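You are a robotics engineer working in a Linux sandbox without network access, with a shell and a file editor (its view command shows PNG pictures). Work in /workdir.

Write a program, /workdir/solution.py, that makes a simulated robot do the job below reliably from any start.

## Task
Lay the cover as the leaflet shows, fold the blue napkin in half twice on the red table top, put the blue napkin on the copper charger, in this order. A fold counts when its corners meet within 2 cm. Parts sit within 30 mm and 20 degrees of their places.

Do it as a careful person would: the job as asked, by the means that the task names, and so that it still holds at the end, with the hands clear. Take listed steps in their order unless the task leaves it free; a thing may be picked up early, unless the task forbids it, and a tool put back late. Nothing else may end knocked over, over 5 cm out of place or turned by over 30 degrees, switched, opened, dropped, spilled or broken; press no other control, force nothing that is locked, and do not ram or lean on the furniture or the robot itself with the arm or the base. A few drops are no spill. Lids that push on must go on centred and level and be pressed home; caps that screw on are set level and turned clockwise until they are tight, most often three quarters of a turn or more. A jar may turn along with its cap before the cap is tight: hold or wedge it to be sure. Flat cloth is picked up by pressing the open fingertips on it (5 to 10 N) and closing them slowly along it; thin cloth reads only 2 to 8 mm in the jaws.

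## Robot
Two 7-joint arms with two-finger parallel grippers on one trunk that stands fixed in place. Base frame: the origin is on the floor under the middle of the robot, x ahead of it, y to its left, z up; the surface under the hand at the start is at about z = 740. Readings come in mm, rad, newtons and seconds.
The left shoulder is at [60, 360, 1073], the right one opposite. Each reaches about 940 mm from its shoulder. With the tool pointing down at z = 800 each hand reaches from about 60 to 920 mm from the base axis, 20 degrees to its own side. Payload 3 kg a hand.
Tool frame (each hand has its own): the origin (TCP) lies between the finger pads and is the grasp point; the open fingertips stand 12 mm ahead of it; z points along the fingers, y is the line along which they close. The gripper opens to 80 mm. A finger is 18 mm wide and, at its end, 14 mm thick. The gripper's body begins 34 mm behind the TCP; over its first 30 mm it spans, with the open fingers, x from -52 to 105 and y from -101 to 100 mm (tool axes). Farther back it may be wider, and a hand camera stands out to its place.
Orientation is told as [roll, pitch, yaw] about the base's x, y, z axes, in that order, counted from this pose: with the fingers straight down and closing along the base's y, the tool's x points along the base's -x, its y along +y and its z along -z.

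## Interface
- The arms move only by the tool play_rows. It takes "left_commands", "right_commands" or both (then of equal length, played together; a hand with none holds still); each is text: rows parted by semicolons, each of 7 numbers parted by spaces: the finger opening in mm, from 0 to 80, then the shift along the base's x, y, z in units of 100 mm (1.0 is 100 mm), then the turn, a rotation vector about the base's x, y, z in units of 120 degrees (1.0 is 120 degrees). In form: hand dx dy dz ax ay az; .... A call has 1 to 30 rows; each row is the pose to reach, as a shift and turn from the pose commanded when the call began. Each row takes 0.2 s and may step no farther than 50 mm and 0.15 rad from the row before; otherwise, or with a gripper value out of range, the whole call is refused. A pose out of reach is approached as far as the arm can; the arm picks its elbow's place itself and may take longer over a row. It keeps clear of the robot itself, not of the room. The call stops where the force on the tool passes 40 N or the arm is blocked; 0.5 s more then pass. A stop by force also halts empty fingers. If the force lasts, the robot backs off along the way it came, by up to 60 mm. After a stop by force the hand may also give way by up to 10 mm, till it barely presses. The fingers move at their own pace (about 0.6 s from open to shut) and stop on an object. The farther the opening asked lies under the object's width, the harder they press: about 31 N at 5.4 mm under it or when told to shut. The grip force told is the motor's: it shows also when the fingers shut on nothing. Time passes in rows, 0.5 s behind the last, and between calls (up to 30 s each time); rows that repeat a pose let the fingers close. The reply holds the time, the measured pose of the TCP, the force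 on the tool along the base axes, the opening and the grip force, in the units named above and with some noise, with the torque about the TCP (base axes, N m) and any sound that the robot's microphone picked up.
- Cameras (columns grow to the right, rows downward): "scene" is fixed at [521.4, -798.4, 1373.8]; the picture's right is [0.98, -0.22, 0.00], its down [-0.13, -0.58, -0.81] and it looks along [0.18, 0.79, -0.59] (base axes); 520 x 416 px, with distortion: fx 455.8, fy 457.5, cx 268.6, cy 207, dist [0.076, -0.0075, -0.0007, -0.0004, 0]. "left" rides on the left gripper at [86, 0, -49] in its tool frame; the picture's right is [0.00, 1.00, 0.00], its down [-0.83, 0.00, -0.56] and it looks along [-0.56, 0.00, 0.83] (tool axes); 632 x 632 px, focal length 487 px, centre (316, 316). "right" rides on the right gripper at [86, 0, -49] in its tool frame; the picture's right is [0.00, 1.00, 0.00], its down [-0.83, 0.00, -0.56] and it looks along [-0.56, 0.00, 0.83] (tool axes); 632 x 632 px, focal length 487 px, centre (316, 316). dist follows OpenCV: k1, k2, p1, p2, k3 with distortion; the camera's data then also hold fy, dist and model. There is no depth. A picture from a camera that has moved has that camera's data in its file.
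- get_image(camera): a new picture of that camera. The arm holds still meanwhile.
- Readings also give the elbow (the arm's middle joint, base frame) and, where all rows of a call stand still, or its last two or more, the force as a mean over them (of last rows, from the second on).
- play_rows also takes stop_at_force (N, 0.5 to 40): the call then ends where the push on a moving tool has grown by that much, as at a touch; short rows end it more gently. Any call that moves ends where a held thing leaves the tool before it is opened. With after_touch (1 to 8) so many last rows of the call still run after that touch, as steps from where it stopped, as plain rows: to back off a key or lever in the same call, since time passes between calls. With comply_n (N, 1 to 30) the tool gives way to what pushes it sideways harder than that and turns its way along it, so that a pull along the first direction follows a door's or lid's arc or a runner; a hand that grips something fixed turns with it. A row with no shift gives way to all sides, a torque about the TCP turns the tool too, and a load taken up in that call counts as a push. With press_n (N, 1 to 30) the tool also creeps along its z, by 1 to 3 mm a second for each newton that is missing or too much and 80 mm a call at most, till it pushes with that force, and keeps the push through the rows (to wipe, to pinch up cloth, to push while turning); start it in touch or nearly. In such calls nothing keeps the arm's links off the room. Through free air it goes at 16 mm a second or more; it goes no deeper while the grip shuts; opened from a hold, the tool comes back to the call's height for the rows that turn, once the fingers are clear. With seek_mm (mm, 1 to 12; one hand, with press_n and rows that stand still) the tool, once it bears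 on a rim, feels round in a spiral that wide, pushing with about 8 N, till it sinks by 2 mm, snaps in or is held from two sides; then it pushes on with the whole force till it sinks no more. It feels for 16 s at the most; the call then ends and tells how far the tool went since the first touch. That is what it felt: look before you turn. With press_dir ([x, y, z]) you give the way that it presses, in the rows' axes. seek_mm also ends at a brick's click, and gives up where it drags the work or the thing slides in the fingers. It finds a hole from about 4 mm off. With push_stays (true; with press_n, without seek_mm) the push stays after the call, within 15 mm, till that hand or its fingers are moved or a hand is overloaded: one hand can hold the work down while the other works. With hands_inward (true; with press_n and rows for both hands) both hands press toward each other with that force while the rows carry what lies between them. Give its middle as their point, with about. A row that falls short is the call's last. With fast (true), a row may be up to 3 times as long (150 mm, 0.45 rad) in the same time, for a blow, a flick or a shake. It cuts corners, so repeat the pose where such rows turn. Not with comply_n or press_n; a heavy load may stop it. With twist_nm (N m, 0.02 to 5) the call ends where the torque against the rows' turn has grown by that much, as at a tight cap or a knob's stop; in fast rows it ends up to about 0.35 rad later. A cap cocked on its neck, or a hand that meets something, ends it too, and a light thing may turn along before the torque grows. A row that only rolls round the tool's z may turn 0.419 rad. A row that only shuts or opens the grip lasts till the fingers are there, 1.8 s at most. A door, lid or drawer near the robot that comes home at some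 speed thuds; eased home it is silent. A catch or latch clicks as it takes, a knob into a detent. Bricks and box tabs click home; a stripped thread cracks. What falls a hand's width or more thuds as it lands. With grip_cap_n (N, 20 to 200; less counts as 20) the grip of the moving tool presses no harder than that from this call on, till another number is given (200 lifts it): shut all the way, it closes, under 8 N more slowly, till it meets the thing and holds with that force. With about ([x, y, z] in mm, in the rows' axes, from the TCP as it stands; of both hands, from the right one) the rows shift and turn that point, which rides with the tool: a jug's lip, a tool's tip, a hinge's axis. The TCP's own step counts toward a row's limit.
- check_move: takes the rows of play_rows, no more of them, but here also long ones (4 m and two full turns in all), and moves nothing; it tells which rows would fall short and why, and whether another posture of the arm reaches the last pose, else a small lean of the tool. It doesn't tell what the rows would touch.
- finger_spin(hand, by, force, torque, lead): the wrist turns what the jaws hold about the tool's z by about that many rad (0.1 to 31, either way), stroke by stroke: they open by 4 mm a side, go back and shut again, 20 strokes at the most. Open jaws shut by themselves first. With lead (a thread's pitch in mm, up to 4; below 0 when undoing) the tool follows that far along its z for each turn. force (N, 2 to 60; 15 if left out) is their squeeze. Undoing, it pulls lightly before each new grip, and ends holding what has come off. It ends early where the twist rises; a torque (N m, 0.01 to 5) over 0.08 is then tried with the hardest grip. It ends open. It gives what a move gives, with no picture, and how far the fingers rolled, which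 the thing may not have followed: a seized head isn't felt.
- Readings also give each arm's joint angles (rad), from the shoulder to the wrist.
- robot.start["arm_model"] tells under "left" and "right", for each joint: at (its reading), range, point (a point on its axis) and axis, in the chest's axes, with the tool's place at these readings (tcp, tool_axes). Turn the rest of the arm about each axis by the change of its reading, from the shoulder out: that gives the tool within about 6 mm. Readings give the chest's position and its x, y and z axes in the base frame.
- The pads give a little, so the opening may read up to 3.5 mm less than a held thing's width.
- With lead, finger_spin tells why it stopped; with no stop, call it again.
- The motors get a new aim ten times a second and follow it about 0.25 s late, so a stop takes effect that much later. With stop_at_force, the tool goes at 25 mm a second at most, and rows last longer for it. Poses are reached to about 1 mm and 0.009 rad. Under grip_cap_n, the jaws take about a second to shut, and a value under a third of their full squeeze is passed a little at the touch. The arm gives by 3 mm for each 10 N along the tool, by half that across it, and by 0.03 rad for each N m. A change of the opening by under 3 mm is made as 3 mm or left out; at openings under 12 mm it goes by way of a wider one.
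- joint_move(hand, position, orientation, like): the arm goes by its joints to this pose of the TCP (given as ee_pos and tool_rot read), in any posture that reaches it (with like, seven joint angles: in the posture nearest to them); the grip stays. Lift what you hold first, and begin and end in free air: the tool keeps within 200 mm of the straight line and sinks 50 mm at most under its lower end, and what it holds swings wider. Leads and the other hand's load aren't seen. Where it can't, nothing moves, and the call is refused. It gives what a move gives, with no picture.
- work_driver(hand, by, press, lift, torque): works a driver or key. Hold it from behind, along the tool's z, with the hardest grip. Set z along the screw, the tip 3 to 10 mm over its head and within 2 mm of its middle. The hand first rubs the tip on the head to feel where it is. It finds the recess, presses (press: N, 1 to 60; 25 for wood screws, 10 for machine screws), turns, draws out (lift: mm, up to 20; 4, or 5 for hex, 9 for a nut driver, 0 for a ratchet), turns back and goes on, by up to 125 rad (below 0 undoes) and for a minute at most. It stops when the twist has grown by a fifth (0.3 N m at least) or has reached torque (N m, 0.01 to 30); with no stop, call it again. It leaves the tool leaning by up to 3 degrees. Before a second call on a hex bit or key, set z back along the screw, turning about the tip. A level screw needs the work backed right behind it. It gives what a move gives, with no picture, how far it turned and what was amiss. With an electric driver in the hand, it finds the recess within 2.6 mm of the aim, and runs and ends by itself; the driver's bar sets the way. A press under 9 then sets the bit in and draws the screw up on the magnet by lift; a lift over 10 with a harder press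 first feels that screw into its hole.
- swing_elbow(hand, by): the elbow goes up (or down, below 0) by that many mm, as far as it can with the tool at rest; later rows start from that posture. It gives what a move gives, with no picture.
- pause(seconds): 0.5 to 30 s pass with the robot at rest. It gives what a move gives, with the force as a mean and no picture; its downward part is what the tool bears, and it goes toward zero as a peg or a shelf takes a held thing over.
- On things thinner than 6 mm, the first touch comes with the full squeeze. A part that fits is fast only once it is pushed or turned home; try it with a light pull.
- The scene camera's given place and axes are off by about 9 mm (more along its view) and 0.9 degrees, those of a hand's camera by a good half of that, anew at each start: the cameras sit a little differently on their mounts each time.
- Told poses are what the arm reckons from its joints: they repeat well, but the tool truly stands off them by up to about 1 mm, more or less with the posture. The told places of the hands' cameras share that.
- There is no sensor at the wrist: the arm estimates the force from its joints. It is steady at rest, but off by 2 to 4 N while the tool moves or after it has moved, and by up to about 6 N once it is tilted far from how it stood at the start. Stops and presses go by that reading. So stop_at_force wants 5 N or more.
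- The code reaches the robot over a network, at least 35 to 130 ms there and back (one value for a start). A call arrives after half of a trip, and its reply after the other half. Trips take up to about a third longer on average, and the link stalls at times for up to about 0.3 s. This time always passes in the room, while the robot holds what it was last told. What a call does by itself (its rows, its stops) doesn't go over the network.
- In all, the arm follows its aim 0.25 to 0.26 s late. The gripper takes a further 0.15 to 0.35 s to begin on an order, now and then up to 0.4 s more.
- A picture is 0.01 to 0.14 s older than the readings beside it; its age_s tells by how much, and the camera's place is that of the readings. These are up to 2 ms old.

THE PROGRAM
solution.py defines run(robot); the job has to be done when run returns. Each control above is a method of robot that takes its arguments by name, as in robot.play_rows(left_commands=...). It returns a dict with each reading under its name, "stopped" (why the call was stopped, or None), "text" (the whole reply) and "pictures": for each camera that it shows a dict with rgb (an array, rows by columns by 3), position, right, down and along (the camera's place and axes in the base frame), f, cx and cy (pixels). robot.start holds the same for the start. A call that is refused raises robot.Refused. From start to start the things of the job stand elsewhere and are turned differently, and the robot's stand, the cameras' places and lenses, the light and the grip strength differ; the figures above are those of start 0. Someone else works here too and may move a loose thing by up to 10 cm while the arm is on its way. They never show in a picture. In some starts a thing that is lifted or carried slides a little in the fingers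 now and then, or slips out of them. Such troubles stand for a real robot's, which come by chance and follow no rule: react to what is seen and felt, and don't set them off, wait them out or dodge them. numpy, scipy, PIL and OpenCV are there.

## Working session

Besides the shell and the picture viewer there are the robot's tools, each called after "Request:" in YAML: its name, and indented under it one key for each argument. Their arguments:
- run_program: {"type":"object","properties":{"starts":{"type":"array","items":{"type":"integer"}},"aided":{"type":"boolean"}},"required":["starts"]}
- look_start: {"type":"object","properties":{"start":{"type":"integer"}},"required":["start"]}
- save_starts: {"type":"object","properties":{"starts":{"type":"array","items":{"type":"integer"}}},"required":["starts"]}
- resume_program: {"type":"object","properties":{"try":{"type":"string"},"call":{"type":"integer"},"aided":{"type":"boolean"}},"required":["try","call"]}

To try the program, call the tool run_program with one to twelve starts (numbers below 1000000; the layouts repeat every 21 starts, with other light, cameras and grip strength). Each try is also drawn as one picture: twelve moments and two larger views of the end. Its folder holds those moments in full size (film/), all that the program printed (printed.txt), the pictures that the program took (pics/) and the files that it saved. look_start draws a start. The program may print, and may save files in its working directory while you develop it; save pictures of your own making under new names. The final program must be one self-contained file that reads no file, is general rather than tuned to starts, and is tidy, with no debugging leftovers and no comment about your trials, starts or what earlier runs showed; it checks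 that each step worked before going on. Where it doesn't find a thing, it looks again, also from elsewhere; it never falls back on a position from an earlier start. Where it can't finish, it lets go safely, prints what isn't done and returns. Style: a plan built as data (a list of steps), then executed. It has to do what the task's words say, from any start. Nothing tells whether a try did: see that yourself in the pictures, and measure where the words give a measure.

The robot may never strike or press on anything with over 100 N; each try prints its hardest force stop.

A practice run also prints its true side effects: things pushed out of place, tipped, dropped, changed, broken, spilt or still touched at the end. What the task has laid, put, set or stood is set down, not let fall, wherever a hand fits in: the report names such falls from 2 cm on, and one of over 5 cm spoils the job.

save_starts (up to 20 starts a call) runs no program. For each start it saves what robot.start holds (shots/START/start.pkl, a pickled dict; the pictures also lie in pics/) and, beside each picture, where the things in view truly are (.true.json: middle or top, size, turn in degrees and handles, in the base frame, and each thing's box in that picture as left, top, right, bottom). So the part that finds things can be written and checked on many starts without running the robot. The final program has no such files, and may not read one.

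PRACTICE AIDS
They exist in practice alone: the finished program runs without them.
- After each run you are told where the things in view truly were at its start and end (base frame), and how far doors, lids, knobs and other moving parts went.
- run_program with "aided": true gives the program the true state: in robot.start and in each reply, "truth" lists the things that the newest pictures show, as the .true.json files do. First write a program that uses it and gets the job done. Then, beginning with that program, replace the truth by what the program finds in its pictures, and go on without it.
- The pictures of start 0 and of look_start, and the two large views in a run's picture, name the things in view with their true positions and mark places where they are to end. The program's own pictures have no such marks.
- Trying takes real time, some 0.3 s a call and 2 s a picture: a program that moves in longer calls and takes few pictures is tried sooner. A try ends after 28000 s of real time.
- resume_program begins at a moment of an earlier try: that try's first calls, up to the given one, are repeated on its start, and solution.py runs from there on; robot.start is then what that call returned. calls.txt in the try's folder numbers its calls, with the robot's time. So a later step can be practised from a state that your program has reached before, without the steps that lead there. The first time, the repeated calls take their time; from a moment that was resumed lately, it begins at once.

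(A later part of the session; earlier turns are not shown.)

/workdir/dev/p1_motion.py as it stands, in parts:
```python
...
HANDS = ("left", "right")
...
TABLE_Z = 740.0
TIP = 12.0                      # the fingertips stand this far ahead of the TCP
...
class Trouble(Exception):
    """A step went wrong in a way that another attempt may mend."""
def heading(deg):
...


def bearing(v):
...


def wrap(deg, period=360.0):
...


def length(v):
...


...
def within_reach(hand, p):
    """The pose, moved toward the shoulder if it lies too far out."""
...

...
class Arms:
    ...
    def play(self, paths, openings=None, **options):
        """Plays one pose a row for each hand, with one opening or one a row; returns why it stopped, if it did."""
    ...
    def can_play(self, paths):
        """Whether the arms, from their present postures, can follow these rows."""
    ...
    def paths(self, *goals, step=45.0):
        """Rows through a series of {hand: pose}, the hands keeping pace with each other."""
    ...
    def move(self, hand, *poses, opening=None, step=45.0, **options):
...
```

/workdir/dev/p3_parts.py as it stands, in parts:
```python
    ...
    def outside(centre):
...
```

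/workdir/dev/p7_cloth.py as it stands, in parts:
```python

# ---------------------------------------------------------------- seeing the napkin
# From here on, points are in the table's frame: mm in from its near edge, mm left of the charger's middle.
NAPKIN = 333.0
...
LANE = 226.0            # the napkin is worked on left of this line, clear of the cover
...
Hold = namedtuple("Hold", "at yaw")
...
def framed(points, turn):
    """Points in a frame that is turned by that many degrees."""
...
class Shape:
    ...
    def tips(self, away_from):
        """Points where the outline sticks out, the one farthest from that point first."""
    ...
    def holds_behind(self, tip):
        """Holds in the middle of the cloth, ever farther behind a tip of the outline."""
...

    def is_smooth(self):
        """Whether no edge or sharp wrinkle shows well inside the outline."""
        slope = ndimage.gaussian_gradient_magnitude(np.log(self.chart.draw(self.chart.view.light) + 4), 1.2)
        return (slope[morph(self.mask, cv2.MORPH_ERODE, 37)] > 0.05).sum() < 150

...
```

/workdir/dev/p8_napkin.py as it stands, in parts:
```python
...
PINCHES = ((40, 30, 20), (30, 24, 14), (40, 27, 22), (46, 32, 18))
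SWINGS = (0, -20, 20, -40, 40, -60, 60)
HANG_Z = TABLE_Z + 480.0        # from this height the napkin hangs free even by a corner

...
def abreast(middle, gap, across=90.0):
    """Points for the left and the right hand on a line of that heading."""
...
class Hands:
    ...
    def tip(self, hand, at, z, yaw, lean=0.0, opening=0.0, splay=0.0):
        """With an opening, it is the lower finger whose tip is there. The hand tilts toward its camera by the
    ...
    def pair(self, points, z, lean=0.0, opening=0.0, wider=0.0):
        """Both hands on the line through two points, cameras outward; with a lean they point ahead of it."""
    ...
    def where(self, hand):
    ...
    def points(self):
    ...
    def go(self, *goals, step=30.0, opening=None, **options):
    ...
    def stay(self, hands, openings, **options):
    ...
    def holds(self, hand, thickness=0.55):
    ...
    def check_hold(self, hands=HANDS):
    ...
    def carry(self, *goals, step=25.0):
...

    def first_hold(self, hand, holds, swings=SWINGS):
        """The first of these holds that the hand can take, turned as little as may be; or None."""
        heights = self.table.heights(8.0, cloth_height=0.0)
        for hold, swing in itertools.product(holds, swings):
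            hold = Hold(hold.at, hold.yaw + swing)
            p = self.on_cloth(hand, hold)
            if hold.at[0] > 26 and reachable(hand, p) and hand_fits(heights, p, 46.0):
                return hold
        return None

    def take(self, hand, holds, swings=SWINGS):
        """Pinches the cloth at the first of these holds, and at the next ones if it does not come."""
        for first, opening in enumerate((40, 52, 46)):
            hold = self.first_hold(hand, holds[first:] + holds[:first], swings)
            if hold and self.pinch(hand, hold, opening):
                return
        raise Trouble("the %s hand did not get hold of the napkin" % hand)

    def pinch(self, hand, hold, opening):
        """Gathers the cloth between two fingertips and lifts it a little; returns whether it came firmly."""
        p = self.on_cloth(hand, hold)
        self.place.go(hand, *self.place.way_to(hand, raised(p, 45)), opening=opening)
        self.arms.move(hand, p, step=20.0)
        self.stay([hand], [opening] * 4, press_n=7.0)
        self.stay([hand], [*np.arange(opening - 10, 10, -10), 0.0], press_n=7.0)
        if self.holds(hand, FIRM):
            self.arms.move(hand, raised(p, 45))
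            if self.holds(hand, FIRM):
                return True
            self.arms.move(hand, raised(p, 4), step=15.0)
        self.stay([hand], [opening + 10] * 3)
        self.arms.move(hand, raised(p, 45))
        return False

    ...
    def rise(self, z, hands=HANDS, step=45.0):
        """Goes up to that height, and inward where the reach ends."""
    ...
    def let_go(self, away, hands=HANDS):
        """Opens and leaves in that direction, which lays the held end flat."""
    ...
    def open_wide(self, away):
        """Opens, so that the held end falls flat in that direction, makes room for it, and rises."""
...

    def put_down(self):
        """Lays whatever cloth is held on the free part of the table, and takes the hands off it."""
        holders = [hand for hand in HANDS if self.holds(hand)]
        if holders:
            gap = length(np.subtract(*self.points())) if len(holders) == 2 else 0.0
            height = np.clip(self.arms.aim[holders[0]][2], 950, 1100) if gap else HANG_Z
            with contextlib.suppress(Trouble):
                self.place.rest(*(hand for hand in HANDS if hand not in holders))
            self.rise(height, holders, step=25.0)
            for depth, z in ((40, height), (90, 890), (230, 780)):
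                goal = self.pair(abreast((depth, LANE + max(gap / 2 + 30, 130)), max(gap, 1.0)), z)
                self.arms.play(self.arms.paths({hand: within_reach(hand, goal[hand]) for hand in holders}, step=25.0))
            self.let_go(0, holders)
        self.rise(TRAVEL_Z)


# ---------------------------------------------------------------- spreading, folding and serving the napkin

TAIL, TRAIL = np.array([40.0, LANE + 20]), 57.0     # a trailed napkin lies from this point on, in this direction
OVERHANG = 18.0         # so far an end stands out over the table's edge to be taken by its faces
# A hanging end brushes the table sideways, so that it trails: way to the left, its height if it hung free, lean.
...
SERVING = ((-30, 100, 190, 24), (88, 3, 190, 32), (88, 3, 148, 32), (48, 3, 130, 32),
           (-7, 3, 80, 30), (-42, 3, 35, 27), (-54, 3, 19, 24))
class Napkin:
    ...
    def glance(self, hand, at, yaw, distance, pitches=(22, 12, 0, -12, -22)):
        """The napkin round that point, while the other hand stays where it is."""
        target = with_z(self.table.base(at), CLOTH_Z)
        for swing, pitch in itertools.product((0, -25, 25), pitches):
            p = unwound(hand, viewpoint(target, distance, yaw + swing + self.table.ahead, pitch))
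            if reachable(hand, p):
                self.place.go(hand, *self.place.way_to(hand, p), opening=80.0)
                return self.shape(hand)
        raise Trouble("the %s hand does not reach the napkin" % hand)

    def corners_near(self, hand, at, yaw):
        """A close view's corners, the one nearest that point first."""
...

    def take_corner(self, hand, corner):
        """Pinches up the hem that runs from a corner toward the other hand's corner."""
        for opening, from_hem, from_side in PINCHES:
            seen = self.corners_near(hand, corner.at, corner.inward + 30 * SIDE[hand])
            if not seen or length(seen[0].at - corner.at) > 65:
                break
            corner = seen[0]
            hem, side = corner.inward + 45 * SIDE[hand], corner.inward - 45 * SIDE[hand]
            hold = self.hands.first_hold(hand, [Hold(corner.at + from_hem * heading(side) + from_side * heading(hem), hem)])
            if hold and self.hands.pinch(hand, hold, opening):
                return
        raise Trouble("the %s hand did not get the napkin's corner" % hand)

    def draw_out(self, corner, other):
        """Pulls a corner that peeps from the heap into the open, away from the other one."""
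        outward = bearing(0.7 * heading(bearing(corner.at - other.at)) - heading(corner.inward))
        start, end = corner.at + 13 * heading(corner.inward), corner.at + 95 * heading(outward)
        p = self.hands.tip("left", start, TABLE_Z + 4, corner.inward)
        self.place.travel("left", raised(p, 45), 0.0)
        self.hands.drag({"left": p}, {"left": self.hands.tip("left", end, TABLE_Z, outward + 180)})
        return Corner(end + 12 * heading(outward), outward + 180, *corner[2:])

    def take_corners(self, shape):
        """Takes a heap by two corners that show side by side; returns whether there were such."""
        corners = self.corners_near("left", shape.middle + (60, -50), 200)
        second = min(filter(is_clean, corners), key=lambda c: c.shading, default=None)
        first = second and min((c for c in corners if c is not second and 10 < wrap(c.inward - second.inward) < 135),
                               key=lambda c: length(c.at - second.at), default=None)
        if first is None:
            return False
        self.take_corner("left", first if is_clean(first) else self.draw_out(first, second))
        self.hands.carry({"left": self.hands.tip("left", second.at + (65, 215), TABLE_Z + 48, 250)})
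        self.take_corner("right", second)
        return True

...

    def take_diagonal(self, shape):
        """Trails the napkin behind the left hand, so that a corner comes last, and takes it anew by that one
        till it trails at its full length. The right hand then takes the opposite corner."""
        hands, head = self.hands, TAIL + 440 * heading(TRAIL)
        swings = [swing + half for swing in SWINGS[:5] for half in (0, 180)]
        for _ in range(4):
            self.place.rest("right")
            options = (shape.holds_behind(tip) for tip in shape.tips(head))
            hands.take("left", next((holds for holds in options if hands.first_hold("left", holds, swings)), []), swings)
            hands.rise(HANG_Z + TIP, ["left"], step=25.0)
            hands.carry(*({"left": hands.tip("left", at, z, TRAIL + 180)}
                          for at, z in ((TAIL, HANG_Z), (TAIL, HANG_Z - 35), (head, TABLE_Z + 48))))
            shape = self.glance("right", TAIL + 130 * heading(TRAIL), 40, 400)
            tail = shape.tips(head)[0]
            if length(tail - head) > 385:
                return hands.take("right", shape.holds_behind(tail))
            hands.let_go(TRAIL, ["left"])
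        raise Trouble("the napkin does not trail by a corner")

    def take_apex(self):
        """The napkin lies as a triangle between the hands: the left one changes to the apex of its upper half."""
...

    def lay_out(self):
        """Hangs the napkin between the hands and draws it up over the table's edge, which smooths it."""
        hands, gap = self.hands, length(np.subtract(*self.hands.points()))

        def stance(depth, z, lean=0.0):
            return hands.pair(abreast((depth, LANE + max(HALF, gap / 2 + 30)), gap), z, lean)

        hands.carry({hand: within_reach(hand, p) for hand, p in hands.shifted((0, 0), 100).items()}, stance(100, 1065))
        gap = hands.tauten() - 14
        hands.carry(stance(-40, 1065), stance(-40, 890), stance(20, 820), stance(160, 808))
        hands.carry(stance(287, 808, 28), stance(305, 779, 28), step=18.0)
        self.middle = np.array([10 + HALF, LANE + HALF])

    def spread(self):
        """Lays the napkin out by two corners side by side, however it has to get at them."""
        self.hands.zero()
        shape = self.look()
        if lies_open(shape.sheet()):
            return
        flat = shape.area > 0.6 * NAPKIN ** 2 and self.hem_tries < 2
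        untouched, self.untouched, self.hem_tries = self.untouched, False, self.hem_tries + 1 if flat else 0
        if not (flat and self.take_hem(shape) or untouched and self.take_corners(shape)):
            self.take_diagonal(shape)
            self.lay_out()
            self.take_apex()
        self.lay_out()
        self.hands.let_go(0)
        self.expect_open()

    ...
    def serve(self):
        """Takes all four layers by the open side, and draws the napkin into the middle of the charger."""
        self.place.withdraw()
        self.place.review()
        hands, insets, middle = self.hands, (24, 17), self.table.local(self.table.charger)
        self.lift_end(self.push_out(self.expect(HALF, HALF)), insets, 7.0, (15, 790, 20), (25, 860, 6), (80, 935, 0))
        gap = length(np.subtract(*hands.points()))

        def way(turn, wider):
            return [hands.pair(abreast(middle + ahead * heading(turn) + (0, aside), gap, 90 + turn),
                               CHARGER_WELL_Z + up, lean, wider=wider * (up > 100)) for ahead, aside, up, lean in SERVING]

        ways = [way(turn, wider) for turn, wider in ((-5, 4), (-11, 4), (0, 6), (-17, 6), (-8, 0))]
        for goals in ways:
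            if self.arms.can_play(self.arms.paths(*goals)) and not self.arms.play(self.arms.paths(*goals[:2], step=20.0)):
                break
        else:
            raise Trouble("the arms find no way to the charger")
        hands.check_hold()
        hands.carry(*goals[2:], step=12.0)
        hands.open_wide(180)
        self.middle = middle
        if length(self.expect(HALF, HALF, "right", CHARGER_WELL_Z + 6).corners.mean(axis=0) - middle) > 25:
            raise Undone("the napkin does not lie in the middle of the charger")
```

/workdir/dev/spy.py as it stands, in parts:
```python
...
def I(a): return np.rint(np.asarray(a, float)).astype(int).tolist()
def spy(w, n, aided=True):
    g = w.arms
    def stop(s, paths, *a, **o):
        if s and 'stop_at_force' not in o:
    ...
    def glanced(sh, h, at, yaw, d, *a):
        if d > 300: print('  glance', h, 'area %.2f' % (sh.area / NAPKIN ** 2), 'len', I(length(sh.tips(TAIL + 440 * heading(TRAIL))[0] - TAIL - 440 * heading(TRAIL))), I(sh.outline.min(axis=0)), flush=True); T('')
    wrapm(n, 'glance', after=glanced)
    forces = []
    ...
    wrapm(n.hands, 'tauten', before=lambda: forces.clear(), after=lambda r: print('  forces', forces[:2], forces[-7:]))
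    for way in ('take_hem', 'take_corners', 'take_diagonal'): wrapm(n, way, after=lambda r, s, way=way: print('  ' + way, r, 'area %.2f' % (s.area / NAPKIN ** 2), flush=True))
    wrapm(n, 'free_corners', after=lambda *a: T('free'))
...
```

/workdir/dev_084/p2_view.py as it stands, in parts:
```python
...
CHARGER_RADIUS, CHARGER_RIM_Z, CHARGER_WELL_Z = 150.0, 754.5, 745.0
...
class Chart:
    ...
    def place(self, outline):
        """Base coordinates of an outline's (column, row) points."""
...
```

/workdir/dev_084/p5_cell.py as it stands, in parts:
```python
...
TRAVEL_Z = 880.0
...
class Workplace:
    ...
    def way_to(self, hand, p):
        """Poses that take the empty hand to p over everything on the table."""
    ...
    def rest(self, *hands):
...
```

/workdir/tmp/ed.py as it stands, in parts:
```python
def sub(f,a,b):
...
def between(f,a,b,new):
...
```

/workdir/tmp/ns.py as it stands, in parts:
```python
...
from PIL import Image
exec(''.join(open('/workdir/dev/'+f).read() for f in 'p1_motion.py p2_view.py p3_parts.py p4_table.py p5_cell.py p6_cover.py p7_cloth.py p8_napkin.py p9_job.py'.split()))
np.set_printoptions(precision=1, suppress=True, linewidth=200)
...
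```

View /workdir/tmp/a.png

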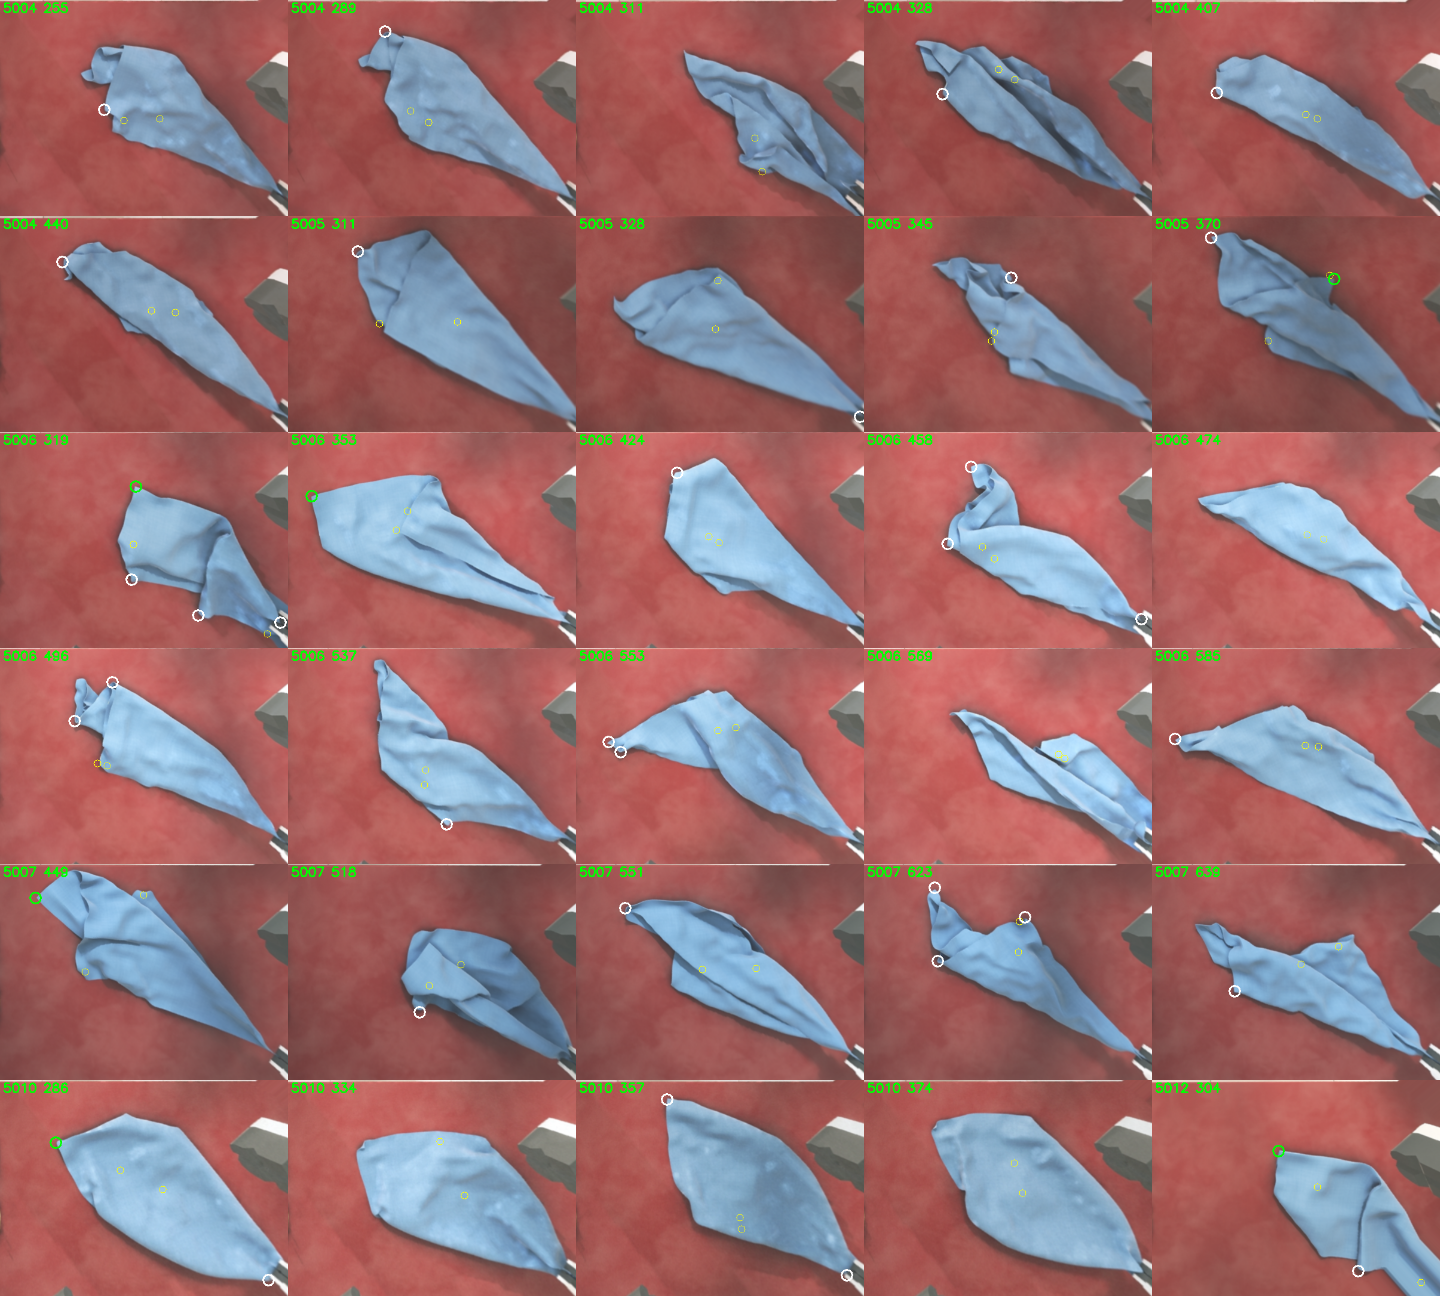

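```bash
cd /workdir && cat > tmp/e.py <<'EOF'
exec(open('tmp/ed.py').read())
sub('p7_cloth.py','''    def is_smooth(''','''    def holds_beside(self, tip, head):
        """Holds at the rim of a trailed napkin, where it is widest about a hand's breadth from its tip."""
        axis = bearing(head - tip)
        rim = self.outline[np.abs(np.linalg.norm(self.outline - tip, axis=1) - 130) < 35]
        aside = framed(rim - tip, axis)[:, 1]
        widest = np.abs(aside).argmax()
        return [Hold(rim[widest] - depth * np.sign(aside[widest]) * heading(axis + 90), axis) for depth in (25, 31, 37)]

    def is_smooth(''')
sub('p8_napkin.py','''SWINGS = (0, -20, 20, -40, 40, -60, 60)
''','')
sub('p8_napkin.py','def first_hold(self, hand, holds, swings=SWINGS):','def first_hold(self, hand, holds):')
sub('p8_napkin.py','itertools.product(holds, swings):','itertools.product(holds, (0, -20, 20, -40, 40, -60, 60)):')
sub('p8_napkin.py','def take(self, hand, holds, swings=SWINGS):','def take(self, hand, holds):')
sub('p8_napkin.py','holds[first:] + holds[:first], swings)','holds[first:] + holds[:first])')
sub('p8_napkin.py','''        self.arms.move(hand, p, step=20.0)
        self.stay([hand], [opening] * 4''','''        self.arms.move(hand, p, step=5.0, stop_at_force=12.0)
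        self.stay([hand], [opening] * 4''')
between('p8_napkin.py','    def put_down(','# ------','''    def put_down(self):
        """Lays whatever cloth is held on the free part of the table, and takes the hands off it."""
        holders = [hand for hand in HANDS if self.holds(hand)]
        if any(self.arms.aim[hand][2] > TABLE_Z + 70 or min(self.where(hand) - (60, LANE)) < 0 for hand in holders):
            gap = length(np.subtract(*self.points())) if len(holders) == 2 else 0.0
            height = np.clip(self.arms.aim[holders[0]][2], 950, 1100) if gap else HANG_Z - 60
            with contextlib.suppress(Trouble):
                self.place.rest(*(hand for hand in HANDS if hand not in holders))
            self.rise(height, holders, step=25.0)
            for depth, z in ((60, height), (110, 890), (230, 780)):
                goal = self.pair(abreast((depth, LANE + max(gap / 2 + 30, 130)), max(gap, 1.0)), z)
                self.arms.play(self.arms.paths({hand: within_reach(hand, goal[hand]) for hand in holders}, step=25.0))
        if holders:
            self.let_go(0, holders)
        self.rise(TRAVEL_Z)


''')
sub('p8_napkin.py','''TAIL, TRAIL = np.array([40.0, LANE + 20]), 57.0     # a trailed napkin lies from this point on, in this direction
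''','''TRAIL = 52.0            # the napkin is trailed in this direction, from the one point to the other
TAIL, HEAD = np.array([-10.0, LANE + 14]) + np.outer((0, 490), heading(TRAIL))
''')
sub('p8_napkin.py','''                self.place.go(hand, *self.place.way_to(hand, p), opening=80.0)
                return self.shape(hand)''','''                self.arms.move(hand, *self.place.way_to(hand, p), opening=80.0)
                return self.shape(hand)''')
between('p8_napkin.py','    def take_corner(','    def draw_out(','''    def take_corner(self, hand, corner, way):
        """Pinches up the hem that leaves a corner on its left (way 1) or right (-1), as seen from outside."""
        for opening, from_hem, from_side in PINCHES:
            seen = self.corners_near(hand, corner.at, corner.inward + 30 * way)
            if not seen or length(seen[0].at - corner.at) > 65:
                break
            corner = seen[0]
            hem, side = corner.inward + 45 * way, corner.inward - 45 * way
            hold = self.hands.first_hold(hand, [Hold(corner.at + from_hem * heading(side) + from_side * heading(hem), hem)])
            if hold and self.hands.pinch(hand, hold, opening):
                return
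        raise Trouble("the %s hand did not get the napkin's corner" % hand)

''')
sub('p8_napkin.py','else self.draw_out(first, second))','else self.draw_out(first, second), 1)')
sub('p8_napkin.py','self.take_corner("right", second)','self.take_corner("right", second, -1)')
between('p8_napkin.py','    def take_diagonal(','    def lay_out(','''    def trail(self, options):
        """The left hand takes the napkin at the first place that it can, lets it hang, and trails it across
        the table, so that a corner comes last; returns its shape then."""
        hands = self.hands
        options = ([Hold(at, wrap(yaw + 65, 180) - 65) for at, yaw in holds] for holds in options)
        self.place.rest("right")
        hands.take("left", next((holds for holds in options if hands.first_hold("left", holds)), []))
        hands.rise(HANG_Z + TIP, ["left"], step=25.0)
        hands.carry(*({"left": hands.tip("left", at, z, TRAIL + 180)}
                      for at, z in ((TAIL, HANG_Z), (TAIL, HANG_Z - 70), (HEAD, TABLE_Z + 48))))
        return self.glance("right", TAIL + 150 * heading(TRAIL), 30, 400)

    def take_askew(self, shape):
        """Takes the napkin by a corner and by a point off that corner's diagonal. First it is trailed
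        by its last tail till no fold shortens it."""
        for _ in range(5):
            shape = self.trail(shape.holds_behind(tip) for tip in shape.tips(HEAD))
            self.hands.let_go(TRAIL, ["left"])
            tail = shape.tips(HEAD)[0]
            if length(tail - HEAD) > 345:
                shape = self.trail([shape.holds_beside(tail, HEAD)])
                return self.hands.take("right", shape.holds_behind(shape.tips(HEAD)[0]))
        raise Trouble("the napkin does not unfold")

    def take_lowest(self):
        """The left hand changes to the corner that hung lowest, which is a neighbour of the right hand's."""
        held = self.hands.points()
        self.hands.let_go(0, ["left"])
        corners = self.glance("left", held.mean(axis=0) - (160, 0), 0, 430).corners()
        corners = [c for c in corners if 240 < length(c.at - held[1]) < 340 and c.at[0] < 150]
        if not corners:
            raise Trouble("no corner of the napkin lies free")
        self.take_corner("left", min(corners, key=lambda c: c.at[0]), -1)

''')
sub('p8_napkin.py','''            self.take_diagonal(shape)
            self.lay_out()
            self.take_apex()
''','''            self.take_askew(shape)
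            self.lay_out()
            self.take_lowest()
''')
sub('p8_napkin.py','shape.area > 0.6 * NAPKIN','shape.area > 0.56 * NAPKIN')
between('p8_napkin.py','        def way(turn, wider):','        hands.open_wide(180)','''        for turn, wider in ((-5, 5), (-11, 5), (0, 7), (-17, 7), (-8, 0)):
            goals = [hands.pair(abreast(middle + ahead * heading(turn) + (0, aside), gap, 90 + turn),
                                CHARGER_WELL_Z + up, lean, wider=wider if up > 30 else 0.4 * wider)
                     for ahead, aside, up, lean in SERVING]
            if self.arms.can_play(self.arms.paths(*goals)):
                stopped = (self.arms.play(self.arms.paths(*goals[:2], step=20.0))
                           or self.arms.play(self.arms.paths(*goals[2:], step=12.0)))
                hands.check_hold()
                if not stopped:
                    break
                hands.rise(CHARGER_WELL_Z + 200, step=20.0)
        else:
            raise Trouble("the arms find no way to the charger")
''')
sub('spy.py',"I(length(sh.tips(TAIL + 440 * heading(TRAIL))[0] - TAIL - 440 * heading(TRAIL))), I(sh.outline.min(axis=0))","I(length(sh.tips(HEAD)[0] - HEAD)), [(I(c.at), c.legs, round(c.shading, 2)) for c in sh.corners()]")
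sub('spy.py',"'take_diagonal'","'take_askew'")
EOF
python3 tmp/e.py; grep -h "forces" runs/085_*/log.txt | cut -c1-90 | head -24; grep -h -A3 "take_corners\|corners left" runs/085_*/log.txt | grep -c "pinch left"; for r in runs/085_*; do awk '/^== 6/{c++} c==1' $r/log.txt | grep pinch | awk '{printf "%s:%s ",$2,$3}'; echo; done; sed -n '/def serve/,$p' dev/p8_napkin.py
```

```text
  forces [0.8, 0.6] [1.5, 1.9, 2.1, 2.0, 2.8, 3.5, 1.4]
  forces [0.8, 1.2] [2.5, 2.2, 2.8, 2.9, 3.7, 4.6, 2.0]
  forces [-0.3, 0.6] [0.3, 1.3, 0.8, 0.6, 2.5, 4.5, 0.5]
  forces [-1.8, 0.1] [0.3, 0.9, 0.4, 0.8, 2.3, 4.3, 0.2]
  forces [-1.2, -1.1] [0.2, 0.9, 0.2, 0.6, 1.4, 2.0, -0.7]
  forces [-1.1, -0.1] [-0.1, -0.0, -0.6, 0.0, 0.3, 2.8, -0.5]
  forces [-1.8, -0.7] [-0.2, 0.2, 0.6, 1.0, 1.5, 3.0, 0.8]
  forces [-0.1, 0.3] [1.0, 0.6, 1.5, 1.4, 2.7, 4.3, 1.1]
  forces [0.0, 0.7] [0.8, 1.1, 1.4, 1.8, 3.3, 4.8, 1.5]
  forces [0.5, 0.9] [2.2, 2.2, 2.1, 2.2, 2.6, 4.0, 3.0]
  forces [0.5, 1.3] [2.3, 2.6, 2.9, 3.1, 3.8, 4.0, 2.6]
  forces [0.3, 1.3] [2.3, 2.5, 2.2, 2.8, 3.7, 3.9, 1.9]
  forces [-0.3, 0.0] [1.4, 1.6, 1.6, 1.8, 1.7, 2.8, 1.1]
  forces [-0.2, 0.3] [0.6, 1.0, 0.8, 1.1, 2.7, 4.5, 1.8]
  forces [-0.5, 0.6] [1.3, 1.5, 1.3, 1.5, 2.1, 4.7, -0.1]
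  forces [0.1, 1.0] [1.6, 1.6, 1.8, 1.7, 3.4, 5.2, 1.9]
  forces [-0.3, 0.6] [1.4, 1.7, 2.3, 2.2, 2.6, 3.4, 1.1]
  forces [-0.9, 0.5] [0.9, 1.6, 2.5, 2.8, 2.8, 3.9, 0.9]
  forces [-0.3, 1.2] [2.5, 2.9, 3.1, 3.5, 3.8, 4.2, 2.4]
  forces [0.9, 1.4] [1.2, 1.2, 1.3, 2.0, 3.3, 4.9, 1.3]
  forces [-0.3, 0.6] [1.0, 1.1, 1.1, 1.4, 2.2, 4.2, 1.2]
  forces [-0.7, 0.2] [0.7, 0.6, 1.2, 1.4, 2.5, 4.5, 0.9]
  forces [0.8, 2.0] [3.5, 3.9, 4.1, 4.0, 4.6, 5.4, 3.8]
  forces [0.8, 1.8] [3.1, 3.7, 3.8, 4.2, 4.2, 4.5, 2.6]
9
left:True right:True 
left:True right:True 
left:True right:True 
left:True right:True 
left:True right:True 

left:True right:True 

left:True right:True 
left:True right:True 
left:True right:True 

    def serve(self):
        """Takes all four layers by the open side, and draws the napkin into the middle of the charger."""
        self.place.withdraw()
        self.place.review()
        hands, insets, middle = self.hands, (24, 17), self.table.local(self.table.charger)
        self.lift_end(self.push_out(self.expect(HALF, HALF)), insets, 7.0, (15, 790, 20), (25, 860, 6), (80, 935, 0))
        gap = length(np.subtract(*hands.points()))

        for turn, wider in ((-5, 5), (-11, 5), (0, 7), (-17, 7), (-8, 0)):
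            goals = [hands.pair(abreast(middle + ahead * heading(turn) + (0, aside), gap, 90 + turn),
                                CHARGER_WELL_Z + up, lean, wider=wider if up > 30 else 0.4 * wider)
                     for ahead, aside, up, lean in SERVING]
            if self.arms.can_play(self.arms.paths(*goals)):
                stopped = (self.arms.play(self.arms.paths(*goals[:2], step=20.0))
                           or self.arms.play(self.arms.paths(*goals[2:], step=12.0)))
                hands.check_hold()
                if not stopped:
                    break
                hands.rise(CHARGER_WELL_Z + 200, step=20.0)
        else:
            raise Trouble("the arms find no way to the charger")
        hands.open_wide(180)
        self.middle = middle
        if length(self.expect(HALF, HALF, "right", CHARGER_WELL_Z + 6).corners.mean(axis=0) - middle) > 25:
            raise Undone("the napkin does not lie in the middle of the charger")
```

```bash
cd /workdir && ls && ls dev && wc -l dev/p*.py && cat dev/p9_job.py
```

```text
__pycache__
dev
dev_067
dev_080
dev_084
mk.sh
mk2.sh
pics
runs
shots
solution.py
start0
tmp
aid.py
base.py
data.py
e1.py
e10.py
e11.py
e12.py
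e13.py
e14.py
e15.py
e16.py
e17.py
e18.py
e19.py
e2.py
e3.py
e4.py
e5.py
e6.py
e7.py
e8.py
e9.py
full.py
h.py
mont.py
p1_motion.py
p2_view.py
p3_old.py
p3_parts.py
p4_table.py
p5_cell.py
p6_cover.py
p7_cloth.py
p7_old.py
p8_napkin.py
p9_job.py
spy.py
   226 dev/p1_motion.py
   155 dev/p2_view.py
   177 dev/p3_old.py
   166 dev/p3_parts.py
   343 dev/p4_table.py
   181 dev/p5_cell.py
   171 dev/p6_cover.py
   167 dev/p7_cloth.py
    62 dev/p7_old.py
   586 dev/p8_napkin.py
    61 dev/p9_job.py
  2295 total


# ---------------------------------------------------------------- the job

# Each action checks its own result. After a trouble, release frees the hands and the step is tried again;
# if what earlier steps did is undone, the plan goes back to the step named by redo.
Step = namedtuple("Step", "what action release attempts redo", defaults=[None])


def make_plan(place):
    cover, napkin, spread = Cover(place), Napkin(place), "spread the napkin"
    return [
        Step("look the table over", place.survey, cover.release, 3),
        *(Step("lay the " + name, functools.partial(cover.lay, name), cover.release, 4) for name in COVER),
        Step(spread, napkin.spread, napkin.release, 12),
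        Step("check the cover before folding", cover.check, cover.release, 3),
        Step("fold the napkin in half", napkin.first_fold, napkin.release, 6, spread),
        Step("fold it in half again", napkin.second_fold, napkin.release, 6, spread),
        Step("turn its open side to the edge", napkin.turn_round, napkin.release, 4, spread),
        Step("put the napkin on the charger", napkin.serve, napkin.release, 5, spread),
        Step("check the cover at the end", cover.check, cover.release, 3),
        Step("take the hands away", place.withdraw, cover.release, 3),
    ]


def attempt(what, action):
    """Runs an action; returns the trouble that it met, or None. Whatever that is, the hands still have to let go."""
    try:
        action()
    except Exception as trouble:
        print("%s: %s" % (what, trouble))
        return trouble
    return None


def execute(plan):
    """Returns the steps that are not done."""
    index, failures = 0, Counter()
    while index < len(plan):
        step = plan[index]
        trouble = attempt(step.what, step.action)
        if trouble is None:
            index += 1
            continue
        attempt("let go", step.release)
        failures[step.what] += 1
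        if isinstance(trouble, Undone) and step.redo:
            index = [earlier.what for earlier in plan].index(step.redo)
        if failures[step.what] >= step.attempts:
            break
    return plan[index:]


def run(robot):
    place = Workplace(robot)
    undone = execute(make_plan(place))
    if undone:
        attempt("take the hands away", place.withdraw)
        print("Not done: " + "; ".join(step.what for step in undone[:-1] or undone))
    else:
        print("The cover is laid, and the napkin lies folded on the charger.")
```

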